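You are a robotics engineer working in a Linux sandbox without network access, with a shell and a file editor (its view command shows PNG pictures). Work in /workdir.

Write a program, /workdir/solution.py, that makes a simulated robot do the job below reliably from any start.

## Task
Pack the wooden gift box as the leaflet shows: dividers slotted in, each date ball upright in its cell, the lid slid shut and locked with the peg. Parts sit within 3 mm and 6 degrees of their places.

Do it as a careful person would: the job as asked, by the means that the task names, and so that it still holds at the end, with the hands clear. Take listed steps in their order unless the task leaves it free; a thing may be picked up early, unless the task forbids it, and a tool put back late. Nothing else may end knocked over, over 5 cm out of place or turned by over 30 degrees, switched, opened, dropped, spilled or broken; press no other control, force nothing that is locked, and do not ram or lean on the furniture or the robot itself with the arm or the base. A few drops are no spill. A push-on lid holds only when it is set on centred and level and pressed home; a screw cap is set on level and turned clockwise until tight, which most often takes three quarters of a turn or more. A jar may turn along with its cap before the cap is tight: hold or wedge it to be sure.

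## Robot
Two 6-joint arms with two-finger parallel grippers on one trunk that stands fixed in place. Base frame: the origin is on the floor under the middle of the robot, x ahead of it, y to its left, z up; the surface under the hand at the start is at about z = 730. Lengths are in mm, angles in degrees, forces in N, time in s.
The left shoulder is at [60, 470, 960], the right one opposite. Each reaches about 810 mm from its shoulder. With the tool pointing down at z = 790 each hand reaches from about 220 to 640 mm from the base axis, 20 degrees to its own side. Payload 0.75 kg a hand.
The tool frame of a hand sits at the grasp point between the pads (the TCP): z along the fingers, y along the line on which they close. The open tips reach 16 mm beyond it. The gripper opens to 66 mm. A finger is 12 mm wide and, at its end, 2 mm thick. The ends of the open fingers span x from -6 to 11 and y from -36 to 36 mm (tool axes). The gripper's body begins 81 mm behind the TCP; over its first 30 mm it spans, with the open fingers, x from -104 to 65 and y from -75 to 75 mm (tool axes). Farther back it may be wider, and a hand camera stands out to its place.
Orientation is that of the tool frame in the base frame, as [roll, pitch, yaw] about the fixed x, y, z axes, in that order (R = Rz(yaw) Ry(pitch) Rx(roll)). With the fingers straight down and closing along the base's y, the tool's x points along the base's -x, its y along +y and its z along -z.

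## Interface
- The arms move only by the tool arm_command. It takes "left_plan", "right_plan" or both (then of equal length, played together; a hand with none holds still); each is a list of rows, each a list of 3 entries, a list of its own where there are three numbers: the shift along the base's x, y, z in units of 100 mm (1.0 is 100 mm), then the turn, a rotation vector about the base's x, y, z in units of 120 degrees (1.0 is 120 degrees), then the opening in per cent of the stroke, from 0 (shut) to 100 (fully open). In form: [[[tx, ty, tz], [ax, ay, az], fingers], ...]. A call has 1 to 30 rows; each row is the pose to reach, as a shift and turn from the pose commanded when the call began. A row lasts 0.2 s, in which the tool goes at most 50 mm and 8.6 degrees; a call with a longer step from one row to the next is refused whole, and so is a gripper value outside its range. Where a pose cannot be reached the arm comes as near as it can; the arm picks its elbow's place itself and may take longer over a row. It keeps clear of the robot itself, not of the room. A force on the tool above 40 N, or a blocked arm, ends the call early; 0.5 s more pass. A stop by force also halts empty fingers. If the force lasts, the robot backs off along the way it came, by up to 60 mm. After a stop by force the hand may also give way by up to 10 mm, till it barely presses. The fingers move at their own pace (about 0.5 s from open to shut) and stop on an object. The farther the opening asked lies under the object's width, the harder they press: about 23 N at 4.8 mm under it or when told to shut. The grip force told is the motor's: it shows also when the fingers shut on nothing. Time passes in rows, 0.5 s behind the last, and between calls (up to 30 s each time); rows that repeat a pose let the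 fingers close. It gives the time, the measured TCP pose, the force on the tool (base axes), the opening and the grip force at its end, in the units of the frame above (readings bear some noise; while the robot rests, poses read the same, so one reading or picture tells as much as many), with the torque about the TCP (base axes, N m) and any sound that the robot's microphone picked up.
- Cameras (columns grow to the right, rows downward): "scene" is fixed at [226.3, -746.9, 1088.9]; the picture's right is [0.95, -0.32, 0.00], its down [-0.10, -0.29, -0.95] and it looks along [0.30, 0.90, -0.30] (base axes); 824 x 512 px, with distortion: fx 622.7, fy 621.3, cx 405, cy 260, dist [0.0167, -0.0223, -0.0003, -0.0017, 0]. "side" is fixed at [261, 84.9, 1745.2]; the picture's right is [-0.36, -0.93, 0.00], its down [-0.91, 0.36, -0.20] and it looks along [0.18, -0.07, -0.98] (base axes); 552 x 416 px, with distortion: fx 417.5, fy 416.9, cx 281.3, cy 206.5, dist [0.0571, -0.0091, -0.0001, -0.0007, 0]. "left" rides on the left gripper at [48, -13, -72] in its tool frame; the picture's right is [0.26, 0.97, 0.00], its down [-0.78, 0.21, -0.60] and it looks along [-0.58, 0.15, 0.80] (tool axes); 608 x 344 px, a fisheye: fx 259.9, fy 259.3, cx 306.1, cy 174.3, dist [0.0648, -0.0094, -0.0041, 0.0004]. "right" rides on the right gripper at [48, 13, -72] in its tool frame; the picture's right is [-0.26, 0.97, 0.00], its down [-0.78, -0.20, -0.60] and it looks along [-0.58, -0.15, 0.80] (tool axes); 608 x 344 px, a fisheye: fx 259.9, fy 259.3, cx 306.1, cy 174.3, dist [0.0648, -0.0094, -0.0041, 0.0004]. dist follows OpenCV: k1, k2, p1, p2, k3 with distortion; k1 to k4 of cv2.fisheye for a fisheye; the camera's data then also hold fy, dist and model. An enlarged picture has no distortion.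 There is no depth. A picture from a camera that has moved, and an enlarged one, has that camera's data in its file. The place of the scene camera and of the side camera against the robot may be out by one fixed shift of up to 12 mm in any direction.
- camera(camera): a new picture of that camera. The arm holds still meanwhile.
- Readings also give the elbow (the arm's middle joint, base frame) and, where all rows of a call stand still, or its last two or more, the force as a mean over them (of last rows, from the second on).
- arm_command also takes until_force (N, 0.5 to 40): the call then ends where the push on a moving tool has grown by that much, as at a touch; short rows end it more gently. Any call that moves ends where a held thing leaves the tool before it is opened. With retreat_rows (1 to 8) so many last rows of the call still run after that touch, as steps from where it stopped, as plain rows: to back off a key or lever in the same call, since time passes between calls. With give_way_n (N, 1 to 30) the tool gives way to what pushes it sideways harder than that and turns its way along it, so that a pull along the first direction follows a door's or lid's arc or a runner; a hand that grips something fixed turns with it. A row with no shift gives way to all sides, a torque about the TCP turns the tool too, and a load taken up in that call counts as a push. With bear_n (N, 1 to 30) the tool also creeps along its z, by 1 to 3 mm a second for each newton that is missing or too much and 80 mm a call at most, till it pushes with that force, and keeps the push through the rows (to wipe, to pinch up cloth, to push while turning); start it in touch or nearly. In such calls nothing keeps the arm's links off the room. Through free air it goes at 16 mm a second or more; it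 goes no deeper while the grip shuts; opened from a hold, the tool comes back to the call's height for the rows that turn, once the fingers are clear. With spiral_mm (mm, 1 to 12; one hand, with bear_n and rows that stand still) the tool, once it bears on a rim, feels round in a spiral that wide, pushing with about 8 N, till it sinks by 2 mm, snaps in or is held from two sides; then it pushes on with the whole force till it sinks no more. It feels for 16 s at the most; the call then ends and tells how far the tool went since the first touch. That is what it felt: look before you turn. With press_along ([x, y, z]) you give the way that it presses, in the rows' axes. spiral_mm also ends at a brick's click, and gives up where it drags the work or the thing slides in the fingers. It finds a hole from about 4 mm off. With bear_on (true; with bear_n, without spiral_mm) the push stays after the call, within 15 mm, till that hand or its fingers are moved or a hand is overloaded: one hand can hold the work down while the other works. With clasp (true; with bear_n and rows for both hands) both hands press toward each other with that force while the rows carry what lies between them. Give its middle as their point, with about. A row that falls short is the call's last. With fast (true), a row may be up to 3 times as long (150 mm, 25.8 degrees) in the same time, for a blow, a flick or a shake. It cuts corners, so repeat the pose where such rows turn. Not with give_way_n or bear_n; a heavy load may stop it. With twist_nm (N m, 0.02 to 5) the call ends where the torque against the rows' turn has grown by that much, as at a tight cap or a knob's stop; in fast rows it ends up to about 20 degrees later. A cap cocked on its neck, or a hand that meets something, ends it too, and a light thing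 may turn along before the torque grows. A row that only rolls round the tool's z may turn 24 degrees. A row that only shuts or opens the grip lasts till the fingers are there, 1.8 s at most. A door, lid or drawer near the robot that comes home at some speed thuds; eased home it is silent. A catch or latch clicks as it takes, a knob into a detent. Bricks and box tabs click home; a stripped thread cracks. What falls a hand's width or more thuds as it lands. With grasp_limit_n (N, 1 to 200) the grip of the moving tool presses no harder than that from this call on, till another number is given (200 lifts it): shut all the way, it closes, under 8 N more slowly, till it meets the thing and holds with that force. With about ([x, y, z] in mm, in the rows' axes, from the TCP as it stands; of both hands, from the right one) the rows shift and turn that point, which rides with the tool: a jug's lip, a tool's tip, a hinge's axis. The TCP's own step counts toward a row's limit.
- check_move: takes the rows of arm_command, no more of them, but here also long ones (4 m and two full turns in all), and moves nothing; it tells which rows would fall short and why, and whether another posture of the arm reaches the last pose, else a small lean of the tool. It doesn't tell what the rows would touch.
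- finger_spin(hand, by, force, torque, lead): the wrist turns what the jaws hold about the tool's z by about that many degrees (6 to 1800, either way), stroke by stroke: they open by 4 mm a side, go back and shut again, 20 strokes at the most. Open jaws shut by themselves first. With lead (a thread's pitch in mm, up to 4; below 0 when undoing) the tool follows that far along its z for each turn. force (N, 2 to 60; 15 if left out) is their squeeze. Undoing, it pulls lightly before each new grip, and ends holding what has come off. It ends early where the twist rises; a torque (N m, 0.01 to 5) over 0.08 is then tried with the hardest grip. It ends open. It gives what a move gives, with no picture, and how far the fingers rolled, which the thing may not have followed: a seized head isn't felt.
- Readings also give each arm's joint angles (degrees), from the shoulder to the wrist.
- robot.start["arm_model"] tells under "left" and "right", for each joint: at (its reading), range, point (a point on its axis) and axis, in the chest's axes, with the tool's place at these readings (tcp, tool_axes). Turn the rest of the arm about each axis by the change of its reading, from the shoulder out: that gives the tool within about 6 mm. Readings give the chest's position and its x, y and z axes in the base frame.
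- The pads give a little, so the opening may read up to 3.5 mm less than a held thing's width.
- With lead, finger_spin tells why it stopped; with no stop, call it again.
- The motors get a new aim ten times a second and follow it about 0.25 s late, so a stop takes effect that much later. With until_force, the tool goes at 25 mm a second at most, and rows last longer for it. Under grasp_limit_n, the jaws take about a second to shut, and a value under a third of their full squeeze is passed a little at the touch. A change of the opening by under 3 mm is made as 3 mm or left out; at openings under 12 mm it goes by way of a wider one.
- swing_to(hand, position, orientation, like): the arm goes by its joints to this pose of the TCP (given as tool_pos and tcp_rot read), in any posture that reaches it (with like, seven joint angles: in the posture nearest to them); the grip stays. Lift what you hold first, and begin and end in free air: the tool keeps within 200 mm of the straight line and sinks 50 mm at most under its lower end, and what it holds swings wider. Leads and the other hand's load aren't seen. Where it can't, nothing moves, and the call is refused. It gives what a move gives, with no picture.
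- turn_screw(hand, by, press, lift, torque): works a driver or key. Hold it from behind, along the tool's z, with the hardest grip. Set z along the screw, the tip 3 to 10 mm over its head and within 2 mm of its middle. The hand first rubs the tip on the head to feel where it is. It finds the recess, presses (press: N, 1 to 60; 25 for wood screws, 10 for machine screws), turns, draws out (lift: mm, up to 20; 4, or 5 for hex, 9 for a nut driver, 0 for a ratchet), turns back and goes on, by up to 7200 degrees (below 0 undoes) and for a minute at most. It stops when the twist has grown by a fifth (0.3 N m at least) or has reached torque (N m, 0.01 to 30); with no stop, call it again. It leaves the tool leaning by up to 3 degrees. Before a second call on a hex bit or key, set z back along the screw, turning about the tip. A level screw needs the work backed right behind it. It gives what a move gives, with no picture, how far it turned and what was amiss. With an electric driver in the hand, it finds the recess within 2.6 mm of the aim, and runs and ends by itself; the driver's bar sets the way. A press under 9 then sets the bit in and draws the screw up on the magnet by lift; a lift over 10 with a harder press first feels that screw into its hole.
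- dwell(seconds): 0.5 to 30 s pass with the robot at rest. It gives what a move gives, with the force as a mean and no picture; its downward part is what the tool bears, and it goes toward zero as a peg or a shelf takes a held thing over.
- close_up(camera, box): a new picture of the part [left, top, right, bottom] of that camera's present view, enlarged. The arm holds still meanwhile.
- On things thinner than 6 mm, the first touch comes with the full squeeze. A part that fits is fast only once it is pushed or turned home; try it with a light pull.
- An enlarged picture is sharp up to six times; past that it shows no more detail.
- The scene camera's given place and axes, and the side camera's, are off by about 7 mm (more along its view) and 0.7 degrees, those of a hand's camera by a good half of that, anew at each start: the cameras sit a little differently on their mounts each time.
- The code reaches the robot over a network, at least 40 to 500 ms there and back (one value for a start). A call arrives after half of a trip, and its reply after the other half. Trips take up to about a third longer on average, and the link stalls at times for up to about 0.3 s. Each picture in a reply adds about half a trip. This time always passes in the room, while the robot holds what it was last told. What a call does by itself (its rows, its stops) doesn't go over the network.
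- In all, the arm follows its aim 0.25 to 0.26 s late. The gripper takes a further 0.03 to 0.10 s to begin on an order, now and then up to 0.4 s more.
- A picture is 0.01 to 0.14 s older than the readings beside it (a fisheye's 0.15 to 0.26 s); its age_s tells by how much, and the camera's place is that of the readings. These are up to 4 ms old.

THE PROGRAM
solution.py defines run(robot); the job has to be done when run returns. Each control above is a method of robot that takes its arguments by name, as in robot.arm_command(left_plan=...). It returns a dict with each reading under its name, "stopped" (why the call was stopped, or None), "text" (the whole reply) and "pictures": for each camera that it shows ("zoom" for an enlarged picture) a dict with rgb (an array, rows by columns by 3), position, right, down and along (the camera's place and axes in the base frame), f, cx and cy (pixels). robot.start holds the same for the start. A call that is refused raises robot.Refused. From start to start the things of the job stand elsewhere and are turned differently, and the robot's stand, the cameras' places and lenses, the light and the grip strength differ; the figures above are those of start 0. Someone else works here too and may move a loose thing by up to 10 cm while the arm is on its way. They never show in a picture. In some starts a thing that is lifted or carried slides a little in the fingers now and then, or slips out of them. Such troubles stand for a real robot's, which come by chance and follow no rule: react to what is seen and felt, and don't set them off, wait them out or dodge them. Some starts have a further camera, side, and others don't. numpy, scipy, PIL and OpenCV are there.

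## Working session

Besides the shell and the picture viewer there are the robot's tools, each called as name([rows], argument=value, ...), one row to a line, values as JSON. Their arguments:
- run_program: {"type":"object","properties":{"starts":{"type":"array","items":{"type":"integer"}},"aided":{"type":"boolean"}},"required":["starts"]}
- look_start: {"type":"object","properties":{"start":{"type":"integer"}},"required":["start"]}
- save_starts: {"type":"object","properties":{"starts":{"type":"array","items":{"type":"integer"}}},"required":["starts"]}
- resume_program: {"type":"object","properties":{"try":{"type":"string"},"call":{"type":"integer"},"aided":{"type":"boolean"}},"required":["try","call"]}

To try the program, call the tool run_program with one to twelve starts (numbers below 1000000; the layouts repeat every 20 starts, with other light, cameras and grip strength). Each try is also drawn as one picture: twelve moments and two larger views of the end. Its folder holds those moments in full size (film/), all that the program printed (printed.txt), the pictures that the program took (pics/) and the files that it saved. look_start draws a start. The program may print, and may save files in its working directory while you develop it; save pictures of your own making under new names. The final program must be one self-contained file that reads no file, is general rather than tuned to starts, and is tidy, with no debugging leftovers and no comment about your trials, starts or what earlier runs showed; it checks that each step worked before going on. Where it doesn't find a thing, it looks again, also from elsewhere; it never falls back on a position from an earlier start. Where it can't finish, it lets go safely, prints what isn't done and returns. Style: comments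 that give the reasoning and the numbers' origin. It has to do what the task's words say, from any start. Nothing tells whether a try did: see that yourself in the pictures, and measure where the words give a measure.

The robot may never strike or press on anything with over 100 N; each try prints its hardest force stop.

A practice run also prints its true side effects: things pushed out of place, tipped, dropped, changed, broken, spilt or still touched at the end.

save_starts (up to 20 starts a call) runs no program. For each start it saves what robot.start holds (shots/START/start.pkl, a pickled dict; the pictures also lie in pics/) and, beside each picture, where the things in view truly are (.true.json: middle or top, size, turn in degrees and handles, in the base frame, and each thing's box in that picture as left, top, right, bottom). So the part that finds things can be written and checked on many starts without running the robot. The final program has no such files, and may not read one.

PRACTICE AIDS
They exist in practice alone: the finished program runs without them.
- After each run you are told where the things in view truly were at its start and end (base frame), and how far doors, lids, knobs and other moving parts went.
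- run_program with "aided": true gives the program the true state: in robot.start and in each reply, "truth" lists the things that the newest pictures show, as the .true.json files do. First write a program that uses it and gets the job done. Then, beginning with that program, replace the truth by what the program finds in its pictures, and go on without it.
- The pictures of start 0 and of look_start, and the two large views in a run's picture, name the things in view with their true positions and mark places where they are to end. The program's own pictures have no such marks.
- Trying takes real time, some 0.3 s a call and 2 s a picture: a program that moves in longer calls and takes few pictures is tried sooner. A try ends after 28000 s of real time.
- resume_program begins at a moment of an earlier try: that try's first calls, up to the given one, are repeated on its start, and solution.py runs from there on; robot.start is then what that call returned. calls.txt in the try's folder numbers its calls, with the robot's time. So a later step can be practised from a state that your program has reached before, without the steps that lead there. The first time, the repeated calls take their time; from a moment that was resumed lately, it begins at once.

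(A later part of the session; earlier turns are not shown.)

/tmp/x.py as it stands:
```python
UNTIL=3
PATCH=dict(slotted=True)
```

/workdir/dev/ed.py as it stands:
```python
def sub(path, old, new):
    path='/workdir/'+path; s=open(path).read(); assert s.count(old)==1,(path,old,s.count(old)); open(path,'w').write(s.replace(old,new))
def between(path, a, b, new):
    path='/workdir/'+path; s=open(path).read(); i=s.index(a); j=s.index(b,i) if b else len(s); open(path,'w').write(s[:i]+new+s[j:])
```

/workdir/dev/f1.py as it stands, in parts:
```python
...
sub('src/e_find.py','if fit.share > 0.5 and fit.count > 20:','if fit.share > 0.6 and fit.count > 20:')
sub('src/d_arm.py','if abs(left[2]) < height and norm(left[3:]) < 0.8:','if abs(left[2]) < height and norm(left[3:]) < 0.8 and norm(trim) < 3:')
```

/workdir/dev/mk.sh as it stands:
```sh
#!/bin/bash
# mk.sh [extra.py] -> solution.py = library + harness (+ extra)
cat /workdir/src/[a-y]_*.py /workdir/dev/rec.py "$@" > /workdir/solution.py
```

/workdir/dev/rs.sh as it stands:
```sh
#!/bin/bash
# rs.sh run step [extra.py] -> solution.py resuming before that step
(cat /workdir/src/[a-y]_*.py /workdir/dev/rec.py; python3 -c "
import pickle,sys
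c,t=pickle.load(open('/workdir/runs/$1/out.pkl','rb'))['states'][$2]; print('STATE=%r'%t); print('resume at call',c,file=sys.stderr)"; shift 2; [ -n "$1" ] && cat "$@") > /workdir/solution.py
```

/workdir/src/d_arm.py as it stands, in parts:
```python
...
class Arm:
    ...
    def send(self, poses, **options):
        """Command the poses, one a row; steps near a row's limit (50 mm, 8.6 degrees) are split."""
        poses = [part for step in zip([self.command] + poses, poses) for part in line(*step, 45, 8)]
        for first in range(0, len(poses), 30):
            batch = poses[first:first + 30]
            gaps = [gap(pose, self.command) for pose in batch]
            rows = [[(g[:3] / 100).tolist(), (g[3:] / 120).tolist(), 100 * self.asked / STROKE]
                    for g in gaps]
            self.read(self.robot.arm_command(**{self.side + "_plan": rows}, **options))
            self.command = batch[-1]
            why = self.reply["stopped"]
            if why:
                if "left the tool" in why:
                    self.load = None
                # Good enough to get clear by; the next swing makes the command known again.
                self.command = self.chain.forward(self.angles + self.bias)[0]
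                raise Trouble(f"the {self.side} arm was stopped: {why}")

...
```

```bash
cd /workdir && grep -v "fit_divider\|TRUTHS" runs/032_start40/log.txt | cut -c1-150 | tail -32;  printf 'UNTIL=6\nPATCH=dict(slotted=True)\n' > /tmp/x.py; dev/rs.sh 030_start44 5 /tmp/x.py
```

```text
41 STEP 2 a long divider t=129
42   move r move<add_divider [ 230.1 -159.2  869.1] by 232.1 miss [-0.1  0.3  4.8] F [-2.  -2.3  0.6]
43   move l move<see_divider [318.6 101.3 859.5] by 271.9 miss [-1.4  0.2  2.4] F [-3.2  3.8  0.3]
44 #1 see_divider<add_divider box 0.68 695 [-1.   0.7 -0.3  0.1 -0.1  0.4] @ [378.6  32.4 729.7]
44 #2 see_divider<add_divider box 0.68 693 [-1.   0.7 -0.3  0.1 -0.1  0.4] @ [378.6  32.4 729.7]
44 #3 see_divider<add_divider long_divider 0.92 236 [-0.   0.6 14.4 -1.6  3.8  0.1] @ [404.4  32.6 750.1]
45   move l move<take [403.7  31.3 821.3] by 118.6 miss [-0.3  2.9 -2.9] F [-6.1  9.1 -0.8]
46 #4 take<grip_divider long_divider 0.97 172 [ 0.7 -0.6  0.2  0.4  0.  -0.1] @ [405.   33.3 750.3]
47   move l move<take [404.4  32.  776.4] by 42.0 miss [ 0.4  1.9 -0.9] F [-4.1  6.  -1.4]
48   move l settle<take [404.4  32.  775.6] by 1.9 miss [ 0.8  0.8 -0.1] F [ 0.5 -1.2 -1.5]
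49   move l settle<take [404.4  32.  775.5] by 1.1 miss [ 1.4 -0.7  0.6] F [ 4.4 -5.4 -0.6]
50   move l settle<take [404.4  32.  776. ] by 1.5 miss [-0.1  0.6 -0.1] F [-0.8  2.1  0.3]
51 #5 take<grip_divider long_divider 0.90 129 [-1.5  0.3 -0.1 -0.1  0.  -0.1] @ [404.7  31.8 750.3]
52 grip left 0 -> 2.0 33.1
53 #6 see_held_divider<drop_divider box 0.68 278 [ 0.2  0.3 -0.2  0.1 -0.2 -0. ] @ [378.8  32.6 729.8]
53 #7 see_held_divider<drop_divider box 0.68 278 [ 0.2  0.3 -0.2  0.1 -0.2 -0. ] @ [378.8  32.6 729.8]
53 #8 see_held_divider<drop_divider long_divider 0.97 75 [-0.  -0.  -0.6 -0.1 -0.1 -0.1] @ [405.   31.8 749.7]
54 #9 see_held_divider<drop_divider box 0.70 643 [-0.2 -0.1  0.1 -0.1  0.3  0.1] @ [378.6  32.5 729.9]
54 #10 see_held_divider<drop_divider box 0.69 641 [-0.2 -0.1  0.1 -0.1  0.3  0.1] @ [378.6  32.5 729.9]
54 #11 see_held_divider<drop_divider long_divider 0.97 110 [-0.3 -0.  -0.2 -0.   0.3 -0. ] @ [404.9  31.4 749.5]
55   move l move<settle [405.3  30.8 766.3] by 9.8 miss [ 0.2 -0.7  1.2] F [-9.5 12.5  0.5]
56 #12 see_held_divider<drop_divider box 0.73 226 [ 0.6 -1.4  0.8 -0.1 -0.2 -0.1] @ [379.4  31.2 730.8]
56 #13 see_held_divider<drop_divider long_divider 0.97 76 [ 0.5 -0.   0.1  0.  -0.2 -0. ] @ [405.4  31.3 741.1]
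57 #14 see_held_divider<drop_divider box 0.71 678 [ 0.1  0.5 -0.9  0.1  0.2  0.1] @ [379.5  31.7 729.9]
57 #15 see_held_divider<drop_divider box 0.71 678 [ 0.1  0.5 -0.9  0.1  0.2  0.1] @ [379.5  31.7 729.9]
57 #16 see_held_divider<drop_divider long_divider 0.92 144 [-0.7 -0.   1.4 -0.   0.4 -0. ] @ [405.5  31.2 741.6]
58 grip left 12 -> 12.0 0.0
59   move l move<rise [406.3  29.3 812.9] by 45.0 miss [-1.   0.4 -5.4] F [-3.9  5.9 -3.2]
60   move l move<see_divider [318.2 100.8 860.4] by 124.2 miss [ 0.5 -2.4  1.6] F [ 6.3 -8.4 -0.3]
61 #17 see_divider<add_divider box 0.74 736 [-0.3  0.4 -0.5  0.1 -0.1  0.1] @ [379.1  31.6 729.5]
61 #18 see_divider<add_divider long_divider 0.86 117 [-0.2  0.1 -0.6 -0.1 -0.1  0.1] @ [405.5  31.7 735. ]
64 RESULT box [380.0, 34.0] 0.0 coco+1-3 -13.0,-8.5,4 | coco+1-4 -10.0,-19.5,4 | coco+1-6 -8.0,28.5,4 | coco+4-3 -22.0,-2.5,4 | coco+4-4 -19.0,-13.5,4resume at call 174
```

resume_program(try="030_start44", call=274, aided=true)

```text
start 44: the program ran to its end; ended at 460 s after 36 calls; force stops 0; side effects: none; picture: runs/033_start44/film.png
truly, at the start (base frame, mm): wooden gift box middle [535.0, 20.0, 757.0], turned -99.0 degrees; long divider middle [403.0, 321.0, 752.0], turned -95.0 degrees; short divider middle [340.0, 327.0, 752.0], turned -95.0 degrees; long divider middle [435.0, 318.0, 752.0], turned -95.0 degrees; short divider middle [371.0, 324.0, 752.0], turned -95.0 degrees; coconut date ball middle [431.0, -158.0, 756.0], turned -89.0 degrees; coconut date ball middle [432.0, -228.0, 756.0], turned -89.0 degrees; coconut date ball middle [434.0, -298.0, 756.0], turned -89.0 degrees; pistachio date ball middle [506.0, -157.0, 756.0], turned -89.0 degrees; pistachio date ball middle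 [507.0, -227.0, 756.0], turned -89.0 degrees; pistachio date ball middle [509.0, -297.0, 756.0], turned -89.0 degrees; cocoa date ball middle [581.0, -156.0, 756.0], turned -89.0 degrees; cocoa date ball middle [582.0, -226.0, 756.0], turned -89.0 degrees; cocoa date ball middle [584.0, -296.0, 756.0], turned -89.0 degrees; sliding window lid middle [554.0, 307.0, 757.0], turned -95.0 degrees; brass peg middle [369.0, -315.0, 760.0], turned -89.0 degrees
truly, at the end (base frame, mm): wooden gift box middle [390.0, 27.0, 757.0], turned -93.0 degrees; long divider middle [417.0, 23.0, 748.0], turned -93.0 degrees; short divider middle [391.0, 54.0, 748.0], turned -3.0 degrees; long divider middle [364.0, 26.0, 748.0], turned -93.0 degrees; short divider middle [389.0, -5.0, 748.0], turned -3.0 degrees; coconut date ball middle [431.0, -159.0, 756.0], turned -89.0 degrees; coconut date ball middle [433.0, -229.0, 756.0], turned -89.0 degrees; coconut date ball middle [434.0, -299.0, 756.0], turned -89.0 degrees; pistachio date ball middle [506.0, -158.0, 756.0], turned -89.0 degrees; pistachio date ball middle [508.0, -228.0, 756.0], turned -89.0 degrees; pistachio date ball middle [509.0, -298.0, 756.0], turned -89.0 degrees; cocoa date ball middle [581.0, -156.0, 756.0], turned -89.0 degrees; cocoa date ball middle [583.0, -226.0, 756.0], turned -89.0 degrees; cocoa date ball middle [584.0, -296.0, 756.0], turned -89.0 degrees; sliding window lid middle [553.0, 307.0, 757.0], turned -95.0 degrees; brass peg middle [369.0, -315.0, 760.0], turned -89.0 degrees
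```

```bash
cd /workdir/dev && python3 - <<'E'
from ed import *
sub('src/d_arm.py','''            why = self.reply["stopped"]
            if why:
                if "left the tool" in why:
                    self.load = None
''','''            why = self.reply["stopped"]
            # The thinnest load, a divider, reads 1.7 mm or more.
            if self.load and (self.opening < 0.8 or "left the tool" in (why or "")):
                why, self.load = f"the {self.load.name} has slipped out", None
            if why:
''')
E
cd .. && dev/mk.sh && python3 -c "import solution" && rm -f log.txt
```

```text
(no output)
```

run_program(starts=[33,36,43,44,45,46,47,48,49,50,51,52], aided=true)

```text
start 33: the program ran to its end; ended at 891 s after 555 calls; force stops 0; side effects: none; picture: runs/034_start33/film.png
truly, at the start (base frame, mm): wooden gift box middle [519.0, 34.0, 757.0], turned -99.0 degrees; long divider middle [408.0, 299.0, 752.0], turned -92.0 degrees; short divider middle [344.0, 300.0, 752.0], turned -92.0 degrees; long divider middle [440.0, 298.0, 752.0], turned -92.0 degrees; short divider middle [376.0, 299.0, 752.0], turned -92.0 degrees; coconut date ball middle [447.0, -157.0, 756.0], turned -86.0 degrees; coconut date ball middle [452.0, -227.0, 756.0], turned -86.0 degrees; coconut date ball middle [458.0, -297.0, 756.0], turned -86.0 degrees; pistachio date ball middle [522.0, -151.0, 756.0], turned -86.0 degrees; pistachio date ball middle [527.0, -221.0, 756.0], turned -86.0 degrees; pistachio date ball middle [533.0, -291.0, 756.0], turned -86.0 degrees; cocoa date ball middle [596.0, -146.0, 756.0], turned -86.0 degrees; cocoa date ball middle [602.0, -215.0, 756.0], turned -86.0 degrees; cocoa date ball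 middle [607.0, -285.0, 756.0], turned -86.0 degrees; sliding window lid middle [559.0, 295.0, 757.0], turned -92.0 degrees; brass peg middle [394.0, -317.0, 760.0], turned -86.0 degrees
truly, at the end (base frame, mm): wooden gift box middle [380.0, 27.0, 757.0], turned -89.0 degrees; long divider middle [354.0, 23.0, 748.0], turned -89.0 degrees; short divider middle [379.0, 53.0, 748.0], turned 1.0 degrees; long divider middle [406.0, 24.0, 748.0], turned -89.0 degrees; short divider middle [381.0, -6.0, 748.0], turned 1.0 degrees; coconut date ball middle [328.0, -36.0, 752.0], turned -84.0 degrees; coconut date ball middle [380.0, 24.0, 752.0], turned -115.0 degrees; coconut date ball middle [432.0, 85.0, 752.0], turned -80.0 degrees; pistachio date ball middle [434.0, 25.0, 752.0], turned -129.0 degrees; pistachio date ball middle [381.0, -35.0, 752.0], turned -22.0 degrees; pistachio date ball middle [326.0, 81.0, 752.0], turned -84.0 degrees; cocoa date ball middle [380.0, 84.0, 752.0], turned -76.0 degrees; cocoa date ball middle [327.0, 23.0, 752.0], turned -107.0 degrees; cocoa date ball middle [435.0, -34.0, 752.0], turned -143.0 degrees; sliding window lid middle [380.0, 30.0, 783.0], turned -89.0 degrees; brass peg middle [325.0, 121.0, 784.0], turned -77.0 degrees
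Trouble with fetching the box: the box isn't seen where it should be.

start 36: the program ran to its end; ended at 764 s after 502 calls; force stops 0; side effects: none; picture: runs/034_start36/film.png
truly, at the start (base frame, mm): wooden gift box middle [509.0, 62.0, 757.0], turned -96.0 degrees; long divider middle [412.0, 311.0, 752.0], turned -88.0 degrees; short divider middle [348.0, 308.0, 752.0], turned -88.0 degrees; long divider middle [444.0, 312.0, 752.0], turned -88.0 degrees; short divider middle [380.0, 309.0, 752.0], turned -88.0 degrees; coconut date ball middle [436.0, -146.0, 756.0], turned -92.0 degrees; coconut date ball middle [433.0, -216.0, 756.0], turned -92.0 degrees; coconut date ball middle [431.0, -286.0, 756.0], turned -92.0 degrees; pistachio date ball middle [511.0, -148.0, 756.0], turned -92.0 degrees; pistachio date ball middle [508.0, -218.0, 756.0], turned -92.0 degrees; pistachio date ball middle [506.0, -288.0, 756.0], turned -92.0 degrees; cocoa date ball middle [586.0, -151.0, 756.0], turned -92.0 degrees; cocoa date ball middle [583.0, -221.0, 756.0], turned -92.0 degrees; cocoa date ball middle [581.0, -291.0, 756.0], turned -92.0 degrees; sliding window lid middle [563.0, 318.0, 757.0], turned -88.0 degrees; brass peg middle [365.0, -298.0, 760.0], turned -92.0 degrees
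truly, at the end (base frame, mm): wooden gift box middle [379.0, 26.0, 757.0], turned -90.0 degrees; long divider middle [353.0, 23.0, 748.0], turned -90.0 degrees; short divider middle [379.0, 53.0, 748.0], turned 0.0 degrees; long divider middle [406.0, 23.0, 748.0], turned -90.0 degrees; short divider middle [380.0, -7.0, 748.0], turned 0.0 degrees; coconut date ball middle [327.0, -36.0, 752.0], turned -94.0 degrees; coconut date ball middle [379.0, 24.0, 752.0], turned -125.0 degrees; coconut date ball middle [433.0, 83.0, 752.0], turned -87.0 degrees; pistachio date ball middle [434.0, 23.0, 752.0], turned -141.0 degrees; pistachio date ball middle [379.0, -36.0, 752.0], turned -31.0 degrees; pistachio date ball middle [325.0, 83.0, 752.0], turned -92.0 degrees; cocoa date ball middle [379.0, 82.0, 752.0], turned -94.0 degrees; cocoa date ball middle [326.0, 24.0, 752.0], turned -109.0 degrees; cocoa date ball middle [434.0, -35.0, 752.0], turned -109.0 degrees; sliding window lid middle [380.0, 28.0, 783.0], turned -90.0 degrees; brass peg middle [327.0, 121.0, 784.0], turned -108.0 degrees

start 43: the program ran to its end; ended at 896 s after 612 calls; force stops 0; side effects: none; picture: runs/034_start43/film.png
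truly, at the start (base frame, mm): wooden gift box middle [479.0, 50.0, 757.0], turned -89.0 degrees; long divider middle [419.0, 290.0, 752.0], turned -90.0 degrees; short divider middle [355.0, 290.0, 752.0], turned -90.0 degrees; long divider middle [451.0, 290.0, 752.0], turned -90.0 degrees; short divider middle [387.0, 290.0, 752.0], turned -90.0 degrees; coconut date ball middle [448.0, -135.0, 756.0], turned -90.0 degrees; coconut date ball middle [448.0, -205.0, 756.0], turned -90.0 degrees; coconut date ball middle [448.0, -275.0, 756.0], turned -90.0 degrees; pistachio date ball middle [523.0, -135.0, 756.0], turned -90.0 degrees; pistachio date ball middle [523.0, -205.0, 756.0], turned -90.0 degrees; pistachio date ball middle [523.0, -275.0, 756.0], turned -90.0 degrees; cocoa date ball middle [598.0, -135.0, 756.0], turned -90.0 degrees; cocoa date ball middle [598.0, -205.0, 756.0], turned -90.0 degrees; cocoa date ball middle [598.0, -275.0, 756.0], turned -90.0 degrees; sliding window lid middle [570.0, 290.0, 757.0], turned -90.0 degrees; brass peg middle [383.0, -291.0, 760.0], turned -90.0 degrees
truly, at the end (base frame, mm): wooden gift box middle [385.0, 22.0, 757.0], turned -88.0 degrees; long divider middle [358.0, 19.0, 748.0], turned -88.0 degrees; short divider middle [386.0, -10.0, 748.0], turned 2.0 degrees; long divider middle [411.0, 20.0, 748.0], turned -88.0 degrees; short divider middle [384.0, 49.0, 748.0], turned 2.0 degrees; coconut date ball middle [332.0, -41.0, 752.0], turned -91.0 degrees; coconut date ball middle [385.0, 19.0, 752.0], turned -124.0 degrees; coconut date ball middle [435.0, 81.0, 752.0], turned -88.0 degrees; pistachio date ball middle [438.0, 21.0, 752.0], turned -125.0 degrees; pistachio date ball middle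 [386.0, -40.0, 752.0], turned -28.0 degrees; pistachio date ball middle [331.0, 77.0, 752.0], turned -90.0 degrees; cocoa date ball middle [384.0, 79.0, 752.0], turned -93.0 degrees; cocoa date ball middle [332.0, 18.0, 752.0], turned -114.0 degrees; cocoa date ball middle [439.0, -39.0, 752.0], turned -148.0 degrees; sliding window lid middle [384.0, 25.0, 783.0], turned -88.0 degrees; brass peg middle [329.0, 116.0, 784.0], turned -93.0 degrees
Trouble with a coconut ball: the coconut ball isn't seen where it should be.

start 44: the program ran to its end; ended at 846 s after 587 calls; force stops 0; side effects: none; picture: runs/034_start44/film.png
truly, at the start (base frame, mm): wooden gift box middle [535.0, 20.0, 757.0], turned -99.0 degrees; long divider middle [403.0, 321.0, 752.0], turned -95.0 degrees; short divider middle [340.0, 327.0, 752.0], turned -95.0 degrees; long divider middle [435.0, 318.0, 752.0], turned -95.0 degrees; short divider middle [371.0, 324.0, 752.0], turned -95.0 degrees; coconut date ball middle [431.0, -158.0, 756.0], turned -89.0 degrees; coconut date ball middle [432.0, -228.0, 756.0], turned -89.0 degrees; coconut date ball middle [434.0, -298.0, 756.0], turned -89.0 degrees; pistachio date ball middle [506.0, -157.0, 756.0], turned -89.0 degrees; pistachio date ball middle [507.0, -227.0, 756.0], turned -89.0 degrees; pistachio date ball middle [509.0, -297.0, 756.0], turned -89.0 degrees; cocoa date ball middle [581.0, -156.0, 756.0], turned -89.0 degrees; cocoa date ball middle [582.0, -226.0, 756.0], turned -89.0 degrees; cocoa date ball middle [584.0, -296.0, 756.0], turned -89.0 degrees; sliding window lid middle [554.0, 307.0, 757.0], turned -95.0 degrees; brass peg middle [369.0, -315.0, 760.0], turned -89.0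 degrees
truly, at the end (base frame, mm): wooden gift box middle [381.0, 15.0, 757.0], turned -91.0 degrees; long divider middle [408.0, 13.0, 748.0], turned -91.0 degrees; short divider middle [381.0, -17.0, 748.0], turned -1.0 degrees; long divider middle [355.0, 13.0, 748.0], turned -91.0 degrees; short divider middle [382.0, 43.0, 748.0], turned -1.0 degrees; coconut date ball middle [327.0, -47.0, 752.0], turned -90.0 degrees; coconut date ball middle [382.0, 12.0, 752.0], turned -123.0 degrees; coconut date ball middle [434.0, 71.0, 752.0], turned -83.0 degrees; pistachio date ball middle [435.0, 12.0, 752.0], turned -135.0 degrees; pistachio date ball middle [382.0, -47.0, 752.0], turned -29.0 degrees; pistachio date ball middle [329.0, 73.0, 752.0], turned -91.0 degrees; cocoa date ball middle [383.0, 71.0, 752.0], turned -81.0 degrees; cocoa date ball middle [327.0, 13.0, 752.0], turned -114.0 degrees; cocoa date ball middle [432.0, -47.0, 752.0], turned -148.0 degrees; sliding window lid middle [381.0, 18.0, 783.0], turned -90.0 degrees; brass peg middle [329.0, 111.0, 784.0], turned -96.0 degrees

start 45: the program ran to its end; ended at 419 s after 275 calls; force stops 0; side effects: none; picture: runs/034_start45/film.png
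truly, at the start (base frame, mm): wooden gift box middle [537.0, 49.0, 757.0], turned -80.0 degrees; long divider middle [411.0, 308.0, 752.0], turned -88.0 degrees; short divider middle [347.0, 306.0, 752.0], turned -88.0 degrees; long divider middle [443.0, 309.0, 752.0], turned -88.0 degrees; short divider middle [379.0, 307.0, 752.0], turned -88.0 degrees; coconut date ball middle [445.0, -146.0, 756.0], turned -93.0 degrees; coconut date ball middle [442.0, -216.0, 756.0], turned -93.0 degrees; coconut date ball middle [439.0, -286.0, 756.0], turned -93.0 degrees; pistachio date ball middle [520.0, -150.0, 756.0], turned -93.0 degrees; pistachio date ball middle [517.0, -220.0, 756.0], turned -93.0 degrees; pistachio date ball middle [514.0, -290.0, 756.0], turned -93.0 degrees; cocoa date ball middle [595.0, -153.0, 756.0], turned -93.0 degrees; cocoa date ball middle [592.0, -223.0, 756.0], turned -93.0 degrees; cocoa date ball middle [588.0, -293.0, 756.0], turned -93.0 degrees; sliding window lid middle [562.0, 313.0, 757.0], turned -88.0 degrees; brass peg middle [373.0, -298.0, 760.0], turned -93.0 degrees
truly, at the end (base frame, mm): wooden gift box middle [374.0, 42.0, 757.0], turned -89.0 degrees; long divider middle [401.0, 41.0, 748.0], turned -89.0 degrees; short divider middle [376.0, -1.0, 761.0], turned 1.0 degrees; long divider middle [348.0, 39.0, 748.0], turned -89.0 degrees; short divider middle [379.0, 307.0, 752.0], turned -88.0 degrees; coconut date ball middle [445.0, -146.0, 756.0], turned -93.0 degrees; coconut date ball middle [442.0, -216.0, 756.0], turned -93.0 degrees; coconut date ball middle [439.0, -286.0, 756.0], turned -93.0 degrees; pistachio date ball middle [520.0, -150.0, 756.0], turned -93.0 degrees; pistachio date ball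 middle [517.0, -220.0, 756.0], turned -93.0 degrees; pistachio date ball middle [514.0, -290.0, 756.0], turned -93.0 degrees; cocoa date ball middle [595.0, -153.0, 756.0], turned -93.0 degrees; cocoa date ball middle [592.0, -223.0, 756.0], turned -93.0 degrees; cocoa date ball middle [588.0, -293.0, 756.0], turned -93.0 degrees; sliding window lid middle [561.0, 313.0, 757.0], turned -88.0 degrees; brass peg middle [373.0, -298.0, 760.0], turned -93.0 degrees
Trouble with a short divider: the short divider isn't seen where it should be.
Trouble with a short divider: the short divider isn't seen where it should be.
Trouble with a short divider: the short divider isn't seen in the box.
Trouble with a short divider: the short divider isn't seen where it should be.
Trouble with a short divider: the short divider isn't seen in the box.
Not done from 4 a short divider

start 46: the program ran to its end; ended at 916 s after 651 calls; force stops 0; side effects: none; picture: runs/034_start46/film.png
truly, at the start (base frame, mm): wooden gift box middle [495.0, 45.0, 757.0], turned -104.0 degrees; long divider middle [408.0, 321.0, 752.0], turned -93.0 degrees; short divider middle [344.0, 324.0, 752.0], turned -93.0 degrees; long divider middle [440.0, 319.0, 752.0], turned -93.0 degrees; short divider middle [376.0, 322.0, 752.0], turned -93.0 degrees; coconut date ball middle [455.0, -156.0, 756.0], turned -88.0 degrees; coconut date ball middle [458.0, -226.0, 756.0], turned -88.0 degrees; coconut date ball middle [460.0, -296.0, 756.0], turned -88.0 degrees; pistachio date ball middle [530.0, -154.0, 756.0], turned -88.0 degrees; pistachio date ball middle [533.0, -224.0, 756.0], turned -88.0 degrees; pistachio date ball middle [535.0, -294.0, 756.0], turned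 -88.0 degrees; cocoa date ball middle [605.0, -151.0, 756.0], turned -88.0 degrees; cocoa date ball middle [608.0, -221.0, 756.0], turned -88.0 degrees; cocoa date ball middle [610.0, -291.0, 756.0], turned -88.0 degrees; sliding window lid middle [559.0, 312.0, 757.0], turned -93.0 degrees; brass peg middle [396.0, -314.0, 760.0], turned -88.0 degrees
truly, at the end (base frame, mm): wooden gift box middle [377.0, 31.0, 757.0], turned -88.0 degrees; long divider middle [404.0, 29.0, 748.0], turned -88.0 degrees; short divider middle [378.0, -1.0, 748.0], turned 2.0 degrees; long divider middle [350.0, 28.0, 748.0], turned -88.0 degrees; short divider middle [376.0, 58.0, 748.0], turned 1.0 degrees; coconut date ball middle [325.0, -31.0, 752.0], turned -86.0 degrees; coconut date ball middle [378.0, 30.0, 752.0], turned -118.0 degrees; coconut date ball middle [429.0, 89.0, 752.0], turned -81.0 degrees; pistachio date ball middle [430.0, 28.0, 752.0], turned -137.0 degrees; pistachio date ball middle [380.0, -30.0, 752.0], turned -24.0 degrees; pistachio date ball middle [322.0, 85.0, 752.0], turned -98.0 degrees; cocoa date ball middle [376.0, 88.0, 752.0], turned -65.0 degrees; cocoa date ball middle [324.0, 28.0, 752.0], turned -110.0 degrees; cocoa date ball middle [432.0, -30.0, 752.0], turned -105.0 degrees; sliding window lid middle [377.0, 34.0, 783.0], turned -89.0 degrees; brass peg middle [321.0, 125.0, 784.0], turned -91.0 degrees
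Trouble with a coconut ball: the coconut ball doesn't stand between the fingers.

start 47: the program ran to its end; ended at 909 s after 602 calls; force stops 0; side effects: none; picture: runs/034_start47/film.png
truly, at the start (base frame, mm): wooden gift box middle [497.0, 41.0, 757.0], turned -97.0 degrees; long divider middle [408.0, 309.0, 752.0], turned -96.0 degrees; short divider middle [344.0, 316.0, 752.0], turned -96.0 degrees; long divider middle [440.0, 306.0, 752.0], turned -96.0 degrees; short divider middle [376.0, 312.0, 752.0], turned -96.0 degrees; coconut date ball middle [438.0, -138.0, 756.0], turned -90.0 degrees; coconut date ball middle [437.0, -208.0, 756.0], turned -90.0 degrees; coconut date ball middle [436.0, -278.0, 756.0], turned -90.0 degrees; pistachio date ball middle [513.0, -138.0, 756.0], turned -90.0 degrees; pistachio date ball middle [512.0, -208.0, 756.0], turned -90.0 degrees; pistachio date ball middle [511.0, -278.0, 756.0], turned -90.0 degrees; cocoa date ball middle [588.0, -139.0, 756.0], turned -90.0 degrees; cocoa date ball middle [587.0, -209.0, 756.0], turned -90.0 degrees; cocoa date ball middle [586.0, -279.0, 756.0], turned -90.0 degrees; sliding window lid middle [558.0, 294.0, 757.0], turned -96.0 degrees; brass peg middle [371.0, -292.0, 760.0], turned -90.0 degrees
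truly, at the end (base frame, mm): wooden gift box middle [377.0, 26.0, 757.0], turned -90.0 degrees; long divider middle [403.0, 24.0, 748.0], turned -90.0 degrees; short divider middle [377.0, -6.0, 748.0], turned 0.0 degrees; long divider middle [351.0, 23.0, 748.0], turned -90.0 degrees; short divider middle [377.0, 53.0, 748.0], turned 0.0 degrees; coconut date ball middle [325.0, -36.0, 752.0], turned -92.0 degrees; coconut date ball middle [376.0, 23.0, 752.0], turned -125.0 degrees; coconut date ball middle [430.0, 84.0, 752.0], turned -86.0 degrees; pistachio date ball middle [430.0, 24.0, 752.0], turned -138.0 degrees; pistachio date ball middle [378.0, -34.0, 752.0], turned -29.0 degrees; pistachio date ball middle [323.0, 82.0, 752.0], turned -93.0 degrees; cocoa date ball middle [376.0, 82.0, 752.0], turned -77.0 degrees; cocoa date ball middle [324.0, 23.0, 752.0], turned -116.0 degrees; cocoa date ball middle [431.0, -35.0, 752.0], turned -150.0 degrees; sliding window lid middle [377.0, 29.0, 783.0], turned -90.0 degrees; brass peg middle [323.0, 121.0, 784.0], turned -104.0 degrees

start 48: the program ran to its end; ended at 1016 s after 724 calls; force stops 0; side effects: none; picture: runs/034_start48/film.png
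truly, at the start (base frame, mm): wooden gift box middle [532.0, 29.0, 757.0], turned -95.0 degrees; long divider middle [410.0, 295.0, 752.0], turned -96.0 degrees; short divider middle [346.0, 301.0, 752.0], turned -96.0 degrees; long divider middle [442.0, 291.0, 752.0], turned -96.0 degrees; short divider middle [378.0, 298.0, 752.0], turned -96.0 degrees; coconut date ball middle [418.0, -158.0, 756.0], turned -86.0 degrees; coconut date ball middle [424.0, -228.0, 756.0], turned -86.0 degrees; coconut date ball middle [429.0, -297.0, 756.0], turned -86.0 degrees; pistachio date ball middle [493.0, -152.0, 756.0], turned -86.0 degrees; pistachio date ball middle [499.0, -222.0, 756.0], turned -86.0 degrees; pistachio date ball middle [504.0, -292.0, 756.0], turned -86.0 degrees; cocoa date ball middle [568.0, -146.0, 756.0], turned -86.0 degrees; cocoa date ball middle [573.0, -216.0, 756.0], turned -86.0 degrees; cocoa date ball middle [579.0, -286.0, 756.0], turned -86.0 degrees; sliding window lid middle [560.0, 280.0, 757.0], turned -96.0 degrees; brass peg middle [366.0, -317.0, 760.0], turned -86.0 degrees
truly, at the end (base frame, mm): wooden gift box middle [376.0, 31.0, 757.0], turned -90.0 degrees; long divider middle [350.0, 28.0, 748.0], turned -90.0 degrees; short divider middle [377.0, -1.0, 748.0], turned 1.0 degrees; long divider middle [403.0, 28.0, 748.0], turned -90.0 degrees; short divider middle [376.0, 58.0, 748.0], turned 0.0 degrees; coconut date ball middle [324.0, -32.0, 752.0], turned -87.0 degrees; coconut date ball middle [378.0, 29.0, 752.0], turned -119.0 degrees; coconut date ball middle [428.0, 89.0, 752.0], turned -81.0 degrees; pistachio date ball middle [430.0, 29.0, 752.0], turned -132.0 degrees; pistachio date ball middle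 [378.0, -31.0, 752.0], turned -25.0 degrees; pistachio date ball middle [322.0, 87.0, 752.0], turned -86.0 degrees; cocoa date ball middle [376.0, 87.0, 752.0], turned -78.0 degrees; cocoa date ball middle [322.0, 28.0, 752.0], turned -110.0 degrees; cocoa date ball middle [430.0, -28.0, 752.0], turned -143.0 degrees; sliding window lid middle [376.0, 35.0, 783.0], turned -90.0 degrees; brass peg middle [323.0, 128.0, 794.0], turned -87.0 degrees
Trouble with a cocoa ball: the cocoa ball isn't seen where it should be.
Trouble with the peg: the peg isn't home.
Trouble with the peg: no peg is to be seen.
Trouble with the peg: no peg is to be seen.
Trouble with the peg: the peg isn't seen where it should be.
Trouble with the peg: the peg isn't seen where it should be.
Not done from 19 the peg

start 49: the program ran to its end; ended at 946 s after 661 calls; force stops 0; side effects: none; picture: runs/034_start49/film.png
truly, at the start (base frame, mm): wooden gift box middle [474.0, 68.0, 757.0], turned -94.0 degrees; long divider middle [401.0, 326.0, 752.0], turned -93.0 degrees; short divider middle [338.0, 329.0, 752.0], turned -93.0 degrees; long divider middle [433.0, 324.0, 752.0], turned -93.0 degrees; short divider middle [369.0, 327.0, 752.0], turned -93.0 degrees; coconut date ball middle [438.0, -146.0, 756.0], turned -88.0 degrees; coconut date ball middle [440.0, -216.0, 756.0], turned -88.0 degrees; coconut date ball middle [442.0, -286.0, 756.0], turned -88.0 degrees; pistachio date ball middle [513.0, -144.0, 756.0], turned -88.0 degrees; pistachio date ball middle [515.0, -214.0, 756.0], turned -88.0 degrees; pistachio date ball middle [517.0, -284.0, 756.0], turned -88.0 degrees; cocoa date ball middle [588.0, -142.0, 756.0], turned -88.0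 degrees; cocoa date ball middle [590.0, -212.0, 756.0], turned -88.0 degrees; cocoa date ball middle [592.0, -282.0, 756.0], turned -88.0 degrees; sliding window lid middle [552.0, 319.0, 757.0], turned -93.0 degrees; brass peg middle [377.0, -302.0, 760.0], turned -88.0 degrees
truly, at the end (base frame, mm): wooden gift box middle [381.0, 14.0, 757.0], turned -89.0 degrees; long divider middle [408.0, 12.0, 748.0], turned -90.0 degrees; short divider middle [381.0, -18.0, 748.0], turned 1.0 degrees; long divider middle [354.0, 12.0, 748.0], turned -89.0 degrees; short divider middle [381.0, 41.0, 748.0], turned 1.0 degrees; coconut date ball middle [329.0, -46.0, 752.0], turned -90.0 degrees; coconut date ball middle [382.0, 12.0, 752.0], turned -123.0 degrees; coconut date ball middle [433.0, 73.0, 752.0], turned -84.0 degrees; pistachio date ball middle [434.0, 12.0, 752.0], turned -135.0 degrees; pistachio date ball middle [381.0, -48.0, 752.0], turned -27.0 degrees; pistachio date ball middle [326.0, 70.0, 752.0], turned -103.0 degrees; cocoa date ball middle [381.0, 71.0, 752.0], turned -80.0 degrees; cocoa date ball middle [328.0, 12.0, 752.0], turned -114.0 degrees; cocoa date ball middle [434.0, -47.0, 752.0], turned -115.0 degrees; sliding window lid middle [381.0, 18.0, 783.0], turned -89.0 degrees; brass peg middle [327.0, 109.0, 784.0], turned -101.0 degrees
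Trouble with a pistachio ball: the right arm was stopped: the pistachio ball has slipped out.
Trouble with a cocoa ball: the cocoa ball isn't seen where it should be.

start 50: the program ran to its end; ended at 1095 s after 639 calls; force stops 0; side effects: none; picture: runs/034_start50/film.png
truly, at the start (base frame, mm): wooden gift box middle [537.0, 31.0, 757.0], turned -93.0 degrees; long divider middle [408.0, 307.0, 752.0], turned -89.0 degrees; short divider middle [344.0, 306.0, 752.0], turned -89.0 degrees; long divider middle [440.0, 307.0, 752.0], turned -89.0 degrees; short divider middle [376.0, 306.0, 752.0], turned -89.0 degrees; coconut date ball middle [450.0, -134.0, 756.0], turned -92.0 degrees; coconut date ball middle [448.0, -204.0, 756.0], turned -92.0 degrees; coconut date ball middle [446.0, -274.0, 756.0], turned -92.0 degrees; pistachio date ball middle [525.0, -136.0, 756.0], turned -92.0 degrees; pistachio date ball middle [523.0, -206.0, 756.0], turned -92.0 degrees; pistachio date ball middle [521.0, -276.0, 756.0], turned -92.0 degrees; cocoa date ball middle [600.0, -138.0, 756.0], turned -92.0 degrees; cocoa date ball middle [598.0, -208.0, 756.0], turned -92.0 degrees; cocoa date ball middle [596.0, -278.0, 756.0], turned -92.0 degrees; sliding window lid middle [559.0, 309.0, 757.0], turned -89.0 degrees; brass peg middle [380.0, -287.0, 760.0], turned -92.0 degrees
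truly, at the end (base frame, mm): wooden gift box middle [370.0, 30.0, 757.0], turned -89.0 degrees; long divider middle [397.0, 28.0, 748.0], turned -89.0 degrees; short divider middle [371.0, -2.0, 748.0], turned 1.0 degrees; long divider middle [344.0, 27.0, 748.0], turned -89.0 degrees; short divider middle [370.0, 57.0, 748.0], turned 1.0 degrees; coconut date ball middle [319.0, -31.0, 752.0], turned -93.0 degrees; coconut date ball middle [371.0, 28.0, 752.0], turned -125.0 degrees; coconut date ball middle [423.0, 88.0, 752.0], turned -88.0 degrees; pistachio date ball middle [423.0, 29.0, 753.0], turned 135.0 degrees; pistachio date ball middle [372.0, -32.0, 752.0], turned -31.0 degrees; pistachio date ball middle [317.0, 86.0, 752.0], turned -93.0 degrees; cocoa date ball middle [371.0, 87.0, 752.0], turned -82.0 degrees; cocoa date ball middle [317.0, 28.0, 752.0], turned -116.0 degrees; cocoa date ball middle [424.0, -31.0, 752.0], turned -147.0 degrees; sliding window lid middle [371.0, 33.0, 783.0], turned -89.0 degrees; brass peg middle [316.0, 125.0, 784.0], turned -101.0 degrees
Trouble with a pistachio ball: the right arm was stopped: the pistachio ball has slipped out.

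start 51: the program ran to its end; ended at 1089 s after 716 calls; force stops 0; side effects: none; picture: runs/034_start51/film.png
truly, at the start (base frame, mm): wooden gift box middle [479.0, 31.0, 757.0], turned -81.0 degrees; long divider middle [410.0, 318.0, 752.0], turned -92.0 degrees; short divider middle [346.0, 319.0, 752.0], turned -92.0 degrees; long divider middle [442.0, 317.0, 752.0], turned -92.0 degrees; short divider middle [378.0, 319.0, 752.0], turned -92.0 degrees; coconut date ball middle [449.0, -156.0, 756.0], turned -90.0 degrees; coconut date ball middle [449.0, -226.0, 756.0], turned -90.0 degrees; coconut date ball middle [449.0, -296.0, 756.0], turned -90.0 degrees; pistachio date ball middle [524.0, -156.0, 756.0], turned -90.0 degrees; pistachio date ball middle [524.0, -226.0, 756.0], turned -90.0 degrees; pistachio date ball middle [524.0, -296.0, 756.0], turned -90.0 degrees; cocoa date ball middle [599.0, -156.0, 756.0], turned -90.0 degrees; cocoa date ball middle [599.0, -226.0, 756.0], turned -90.0 degrees; cocoa date ball middle [599.0, -296.0, 756.0], turned -90.0 degrees; sliding window lid middle [561.0, 314.0, 757.0], turned -92.0 degrees; brass peg middle [384.0, -311.0, 760.0], turned -90.0 degrees
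truly, at the end (base frame, mm): wooden gift box middle [398.0, -35.0, 757.0], turned -72.0 degrees; long divider middle [374.0, -45.0, 748.0], turned -72.0 degrees; short divider middle [408.0, -65.0, 748.0], turned 18.0 degrees; long divider middle [424.0, -29.0, 748.0], turned -72.0 degrees; short divider middle [389.0, -8.0, 748.0], turned 18.0 degrees; coconut date ball middle [366.0, -109.0, 752.0], turned -72.0 degrees; coconut date ball middle [398.0, -36.0, 752.0], turned -104.0 degrees; coconut date ball middle [431.0, 35.0, 752.0], turned -65.0 degrees; pistachio date ball middle [449.0, -21.0, 752.0], turned -107.0 degrees; pistachio date ball middle [416.0, -94.0, 752.0], turned -10.0 degrees; pistachio date ball middle [331.0, 3.0, 752.0], turned -71.0 degrees; cocoa date ball middle [381.0, 19.0, 752.0], turned -73.0 degrees; cocoa date ball middle [349.0, -53.0, 752.0], turned -96.0 degrees; cocoa date ball middle [468.0, -76.0, 752.0], turned -129.0 degrees; sliding window lid middle [397.0, -32.0, 783.0], turned -72.0 degrees; brass peg middle [318.0, 40.0, 784.0], turned -83.0 degrees
Trouble with a cocoa ball: the cocoa ball doesn't stand between the fingers.
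Trouble with entering the lid: the lid doesn't enter its grooves.

start 52: the program ran to its end; ended at 1114 s after 630 calls; force stops 0; side effects: none; picture: runs/034_start52/film.png
truly, at the start (base frame, mm): wooden gift box middle [530.0, 31.0, 757.0], turned -92.0 degrees; long divider middle [411.0, 268.0, 752.0], turned -89.0 degrees; short divider middle [347.0, 267.0, 752.0], turned -89.0 degrees; long divider middle [443.0, 269.0, 752.0], turned -89.0 degrees; short divider middle [379.0, 268.0, 752.0], turned -89.0 degrees; coconut date ball middle [450.0, -142.0, 756.0], turned -93.0 degrees; coconut date ball middle [447.0, -212.0, 756.0], turned -93.0 degrees; coconut date ball middle [444.0, -282.0, 756.0], turned -93.0 degrees; pistachio date ball middle [525.0, -146.0, 756.0], turned -93.0 degrees; pistachio date ball middle [522.0, -215.0, 756.0], turned -93.0 degrees; pistachio date ball middle [519.0, -285.0, 756.0], turned -93.0 degrees; cocoa date ball middle [600.0, -149.0, 756.0], turned -93.0 degrees; cocoa date ball middle [597.0, -219.0, 756.0], turned -93.0 degrees; cocoa date ball middle [594.0, -289.0, 756.0], turned -93.0 degrees; sliding window lid middle [562.0, 271.0, 757.0], turned -89.0 degrees; brass peg middle [378.0, -294.0, 760.0], turned -93.0 degrees
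truly, at the end (base frame, mm): wooden gift box middle [380.0, 29.0, 757.0], turned -89.0 degrees; long divider middle [406.0, 27.0, 748.0], turned -89.0 degrees; short divider middle [380.0, 56.0, 748.0], turned 1.0 degrees; long divider middle [353.0, 26.0, 748.0], turned -90.0 degrees; short divider middle [380.0, -3.0, 748.0], turned 1.0 degrees; coconut date ball middle [327.0, -34.0, 752.0], turned -92.0 degrees; coconut date ball middle [380.0, 28.0, 752.0], turned -126.0 degrees; coconut date ball middle [432.0, 85.0, 752.0], turned -89.0 degrees; pistachio date ball middle [433.0, 27.0, 752.0], turned -137.0 degrees; pistachio date ball middle [381.0, -33.0, 752.0], turned -31.0 degrees; pistachio date ball middle [325.0, 84.0, 752.0], turned -105.0 degrees; cocoa date ball middle [381.0, 86.0, 752.0], turned -72.0 degrees; cocoa date ball middle [326.0, 27.0, 752.0], turned -114.0 degrees; cocoa date ball middle [433.0, -32.0, 752.0], turned -110.0 degrees; sliding window lid middle [380.0, 32.0, 783.0], turned -89.0 degrees; brass peg middle [326.0, 124.0, 784.0], turned -101.0 degrees
Trouble with a coconut ball: the coconut ball isn't seen where it should be.
```

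```bash
cd /workdir && grep -h RESULT runs/034_start50/log.txt | tail -1; awk '/STEP 4/,0' runs/034_start45/log.txt | grep -v "fit_divider" | cut -c1-165 | head -64
```

```text
639 RESULT box [370.0, 30.0] 1.0 coco+0+0 1.0,0.5,0 | coco+0+1 2.0,0.5,0 | coco+1+1 1.0,0.6,0 | coco+1-1 -0.1,-0.4,0 | coco-1+0 -0.0,1.4,0 | coco-1-1 0.9,1.4,0 | lid 1.1,-0.0,0 | long 0.5,-0.0,0 | long 0.5,0.0,0 | peg 1.0,0.4,0 | pist+0-1 0.9,-0.5,0 | pist+1+0 -0.0,0.6,1 T71 | pist-1+1 1.0,0.4,0 | short 0.4,-0.0,0 | short 0.5,-0.0,0
120 STEP 4 a short divider t=186
121   move r move<add_divider [ 230.9 -160.1  871.3] by 0.9 miss [ 0.5  0.2 -0.2] F [-0.1  0.  -3.4]
122   move l move<search [370. 330. 910.] by 242.9 miss [-0.2  0.5  4. ] F [ 0.6 -0.4  0.3]
124   move l move<find [356.4 355.4 865. ] by 56.6 miss [ 0.7 -0.8  2. ] F [-0.5 -0.3 -3.1]
126   move l move<take [356.2 301.9 811. ] by 76.9 miss [ 2.1 -1.7  0.5] F [ 2.4  0.  -2.4]
127 #116 take<grip_divider short_divider 1.00 106 [-0.8 -0.3  1.1 -0.1  0.1 -0.1] @ [356.4 304.  741.1]
128   move l move<take [356.4 301.1 767.1] by 44.4 miss [-1.   0.5  0.3] F [ 0.2 -0.2 -3.9]
129   move l settle<take [356.4 301.1 767.4] by 1.1 miss [-0.3  1.1  0.2] F [-0.5  1.6 -1.8]
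130   move l settle<take [356.4 301.1 767.6] by 1.1 miss [-0.2 -0.5  0.2] F [-0.7 -0.5  1.4]
131 #117 take<grip_divider short_divider 0.93 177 [ 0.2  0.4  0.3  0.2  0.  -0. ] @ [356.  304.2 741.4]
132 grip left 0 -> 1.9 29.7
133   move l move<rise [356.3 300.  837.8] by 70.0 miss [ 2.8 -0.   2. ] F [ 5.1 -3.   1.1]
134   move l move<lower_divider [383.6   1.7 827.2] by 299.6 miss [ 0.  -0.4 -4.6] F [  7.5 -10.4   2. ]
135 #118 see_held_divider<lower_divider box 0.86 861 [-0.2 -0.2 -0.4  0.  -0.1  0.3] @ [379.4  30.2 729.6]
135 #119 see_held_divider<lower_divider short_divider 0.91 53 [-0.   0.1  0.   0.1 -0.2 -0. ] @ [379.7   2.8 796.3]
136 #120 see_held_divider<lower_divider box 0.80 1097 [ 2.4 -1.1 -0.5  0.  -0.1 -0.2] @ [381.8  29.2 729.2]
136 #121 see_held_divider<lower_divider short_divider 0.81 148 [-4.2  0.  -1.9  0.  -0.4 -0. ] @ [385.7  -0.  793.9]
137   move l settle<lower_divider [379.5   0.8 822.6] by 4.2 miss [-1.  -0.7  0.4] F [-12.   17.3   0.3]
138   move l move<lower_divider [379.5   0.8 794.9] by 28.1 miss [ 0.5  0.2 -2.5] F [ 1.7 -1.9  0.2]
139   move l settle<lower_divider [379.5   0.8 792.4] by 0.5 miss [-0.7  1.1 -1. ] F [ 1.5 -1.9  1.2]
140   move l settle<lower_divider [379.5   0.8 791.4] by 1.3 miss [-0.3 -0.5 -1.3] F [  7.6 -11.5  -0.1]
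141 #122 see_held_divider<lower_divider box 0.86 570 [-0.6  0.8 -0.  -0.4 -0.1  0. ] @ [378.8  31.  730. ]
141 #123 see_held_divider<lower_divider short_divider 0.96 54 [ 0.4 -0.1  0.6  0.1 -0.1 -0. ] @ [379.1   0.6 762.5]
142 #124 see_held_divider<lower_divider box 0.80 985 [ 3.  -2.  -0.7  0.5 -0.2 -0.2] @ [381.8  29.  729.3]
142 #125 see_held_divider<lower_divider short_divider 0.80 112 [ 0.7 -0.   0.3 -0.   0.5  0. ] @ [381.2  -1.5 761.8]
143   move l settle<lower_divider [380.2   1.9 790.1] by 1.9 miss [-0.5  0.9 -1.6] F [-5.4  6.7 -0.2]
144   move l move<settle [380.2   1.9 791.6] by 3.2 miss [-0.8  1.4 -3.8] F [  8.9 -13.   -0.6]
145 #126 see_held_divider<lower_divider box 0.83 537 [ 0.  -0.   0.  -0.6 -0.   0. ] @ [378.8  31.  730. ]
145 #127 see_held_divider<lower_divider short_divider 0.96 54 [-0.8  0.   0.1 -0.  -0.  -0. ] @ [379.    3.4 760.5]
146 #128 see_held_divider<lower_divider box 0.79 969 [ 3.  -2.1 -0.8  0.7 -0.2 -0.2] @ [381.8  28.9 729.2]
146 #129 see_held_divider<lower_divider short_divider 0.80 109 [ 0.8 -0.   0.2 -0.   0.2  0. ] @ [381.1   1.3 759.6]
147   move l move<settle [380.4   2.1 791.4] by 3.9 miss [-0.7  0.5 -1.4] F [-0.5  0.5 -1.7]
148   move l settle<lower_divider [380.4   2.1 790. ] by 0.9 miss [-0.3 -0.   0.1] F [ 6.  -9.3  0.1]
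149 #130 see_held_divider<lower_divider box 0.86 569 [ 0.2 -0.2  0.1 -0.6 -0.1 -0.1] @ [379.   30.8 730.1]
149 #131 see_held_divider<lower_divider short_divider 0.98 54 [-0.6  0.1  0.1  0.  -0.1 -0. ] @ [379.5   2.1 763.2]
150 #132 see_held_divider<lower_divider box 0.80 990 [ 2.9 -2.  -1.   0.6 -0.2 -0.2] @ [381.9  28.9 729.1]
150 #133 see_held_divider<lower_divider short_divider 0.85 115 [ 0.3 -0.  -0.2 -0.   0.1  0. ] @ [382.   -0.1 761.7]
151   move l move<lower_divider [380.1   2.1 790.1] by 0.0 miss [ 0.   0.8 -1.2] F [-2.1  1.7 -1.8]
152 #134 see_held_divider<drop_divider box 0.87 497 [-0.1  0.5  0.6 -1.1 -0.2 -0.1] @ [378.9  31.3 730.6]
152 #135 see_held_divider<drop_divider short_divider 0.98 57 [-0.1  0.   0.2  0.1 -0.1 -0. ] @ [379.3   2.7 762. ]
153 #136 see_held_divider<drop_divider box 0.79 1033 [ 3.1 -2.4 -1.7  1.1 -0.1 -0.1] @ [382.   28.9 729. ]
153 #137 see_held_divider<drop_divider short_divider 0.85 107 [ 1.9 -0.   1.5  0.   0.1  0. ] @ [380.4  -0.4 761.4]
154   move l settle<drop_divider [380.    2.9 788.9] by 0.1 miss [0.5 0.4 0.3] F [ 2.  -2.5 -0.9]
155 #138 see_held_divider<drop_divider box 0.84 487 [-0.  -0.1  0.6 -1.2 -0.2  0.1] @ [378.8  31.2 730.6]
155 #139 see_held_divider<drop_divider short_divider 0.95 54 [-0.   0.1 -0.5 -0.1  0.1  0. ] @ [377.8   2.9 763.3]
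156 #140 see_held_divider<drop_divider box 0.77 1014 [ 3.2 -2.4 -1.7  1.3 -0.1 -0.2] @ [382.   28.8 728.9]
156 #141 see_held_divider<drop_divider short_divider 0.84 106 [ 0.2 -0.   0.7 -0.  -0.2  0. ] @ [380.6  -0.2 761.7]
157   move l move<settle [380.4   3.1 789.4] by 0.3 miss [-0.   0.6 -1.8] F [ 11.9 -16.7  -0.7]
158 #142 see_held_divider<drop_divider box 0.86 467 [-0.  -0.1  0.4 -1.1 -0.2 -0. ] @ [378.8  31.1 730.4]
158 #143 see_held_divider<drop_divider short_divider 0.95 53 [-0.   0.  -0.4 -0.1  0.  -0. ] @ [377.6   2.9 762. ]
159 #144 see_held_divider<drop_divider box 0.79 1031 [ 3.2 -2.3 -1.5  1.1 -0.  -0.2] @ [382.   28.8 728.9]
159 #145 see_held_divider<drop_divider short_divider 0.88 105 [-0.2 -0.   0.3 -0.   0.1  0. ] @ [380.9   0.  760.2]
160   move l settle<drop_divider [380.4   2.9 787.7] by 0.8 miss [-0.   0.7  0.2] F [ 1.  -1.4  0. ]
161 #146 see_held_divider<drop_divider box 0.86 471 [-0.  -0.2  0.6 -1.1 -0.2  0. ] @ [378.8  30.9 730.6]
161 #147 see_held_divider<drop_divider short_divider 0.95 54 [-0.   0.  -0.2 -0.   0.1  0. ] @ [377.7   2.8 762.2]
162 #148 see_held_divider<drop_divider box 0.78 1027 [ 3.3 -2.1 -1.8  1.1 -0.  -0.2] @ [382.1  28.8 728.8]
162 #149 see_held_divider<drop_divider short_divider 0.86 103 [-0.  -0.   0.2 -0.  -0.1  0. ] @ [380.9   0.1 760.2]
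163   move l settle<drop_divider [380.4   2.8 787.9] by 0.8 miss [-0.1  0.3  0.5] F [ 4.  -5.2 -0.9]
164 #150 see_held_divider<drop_divider box 0.85 474 [-0.2  0.2  0.5 -1.1 -0.1  0. ] @ [378.6  31.1 730.5]
164 #151 see_held_divider<drop_divider short_divider 0.95 54 [-0.   0.  -0.1 -0.   0.1  0. ] @ [377.6   2.2 762.9]
165 #152 see_held_divider<drop_divider box 0.77 1021 [ 3.6 -2.4 -1.8  1.1 -0.1 -0.2] @ [382.2  28.8 728.8]
165 #153 see_held_divider<drop_divider short_divider 0.86 107 [-0.  -0.   0.1  0.  -0.1  0. ] @ [381.   -0.7 760.7]
166 grip left 12 -> 11.8 0.1
167   move l move<rise [380.5   2.7 833.1] by 45.0 miss [-0.6  2.1 -4.9] F [ 2.6 -1.6 -2.5]
```

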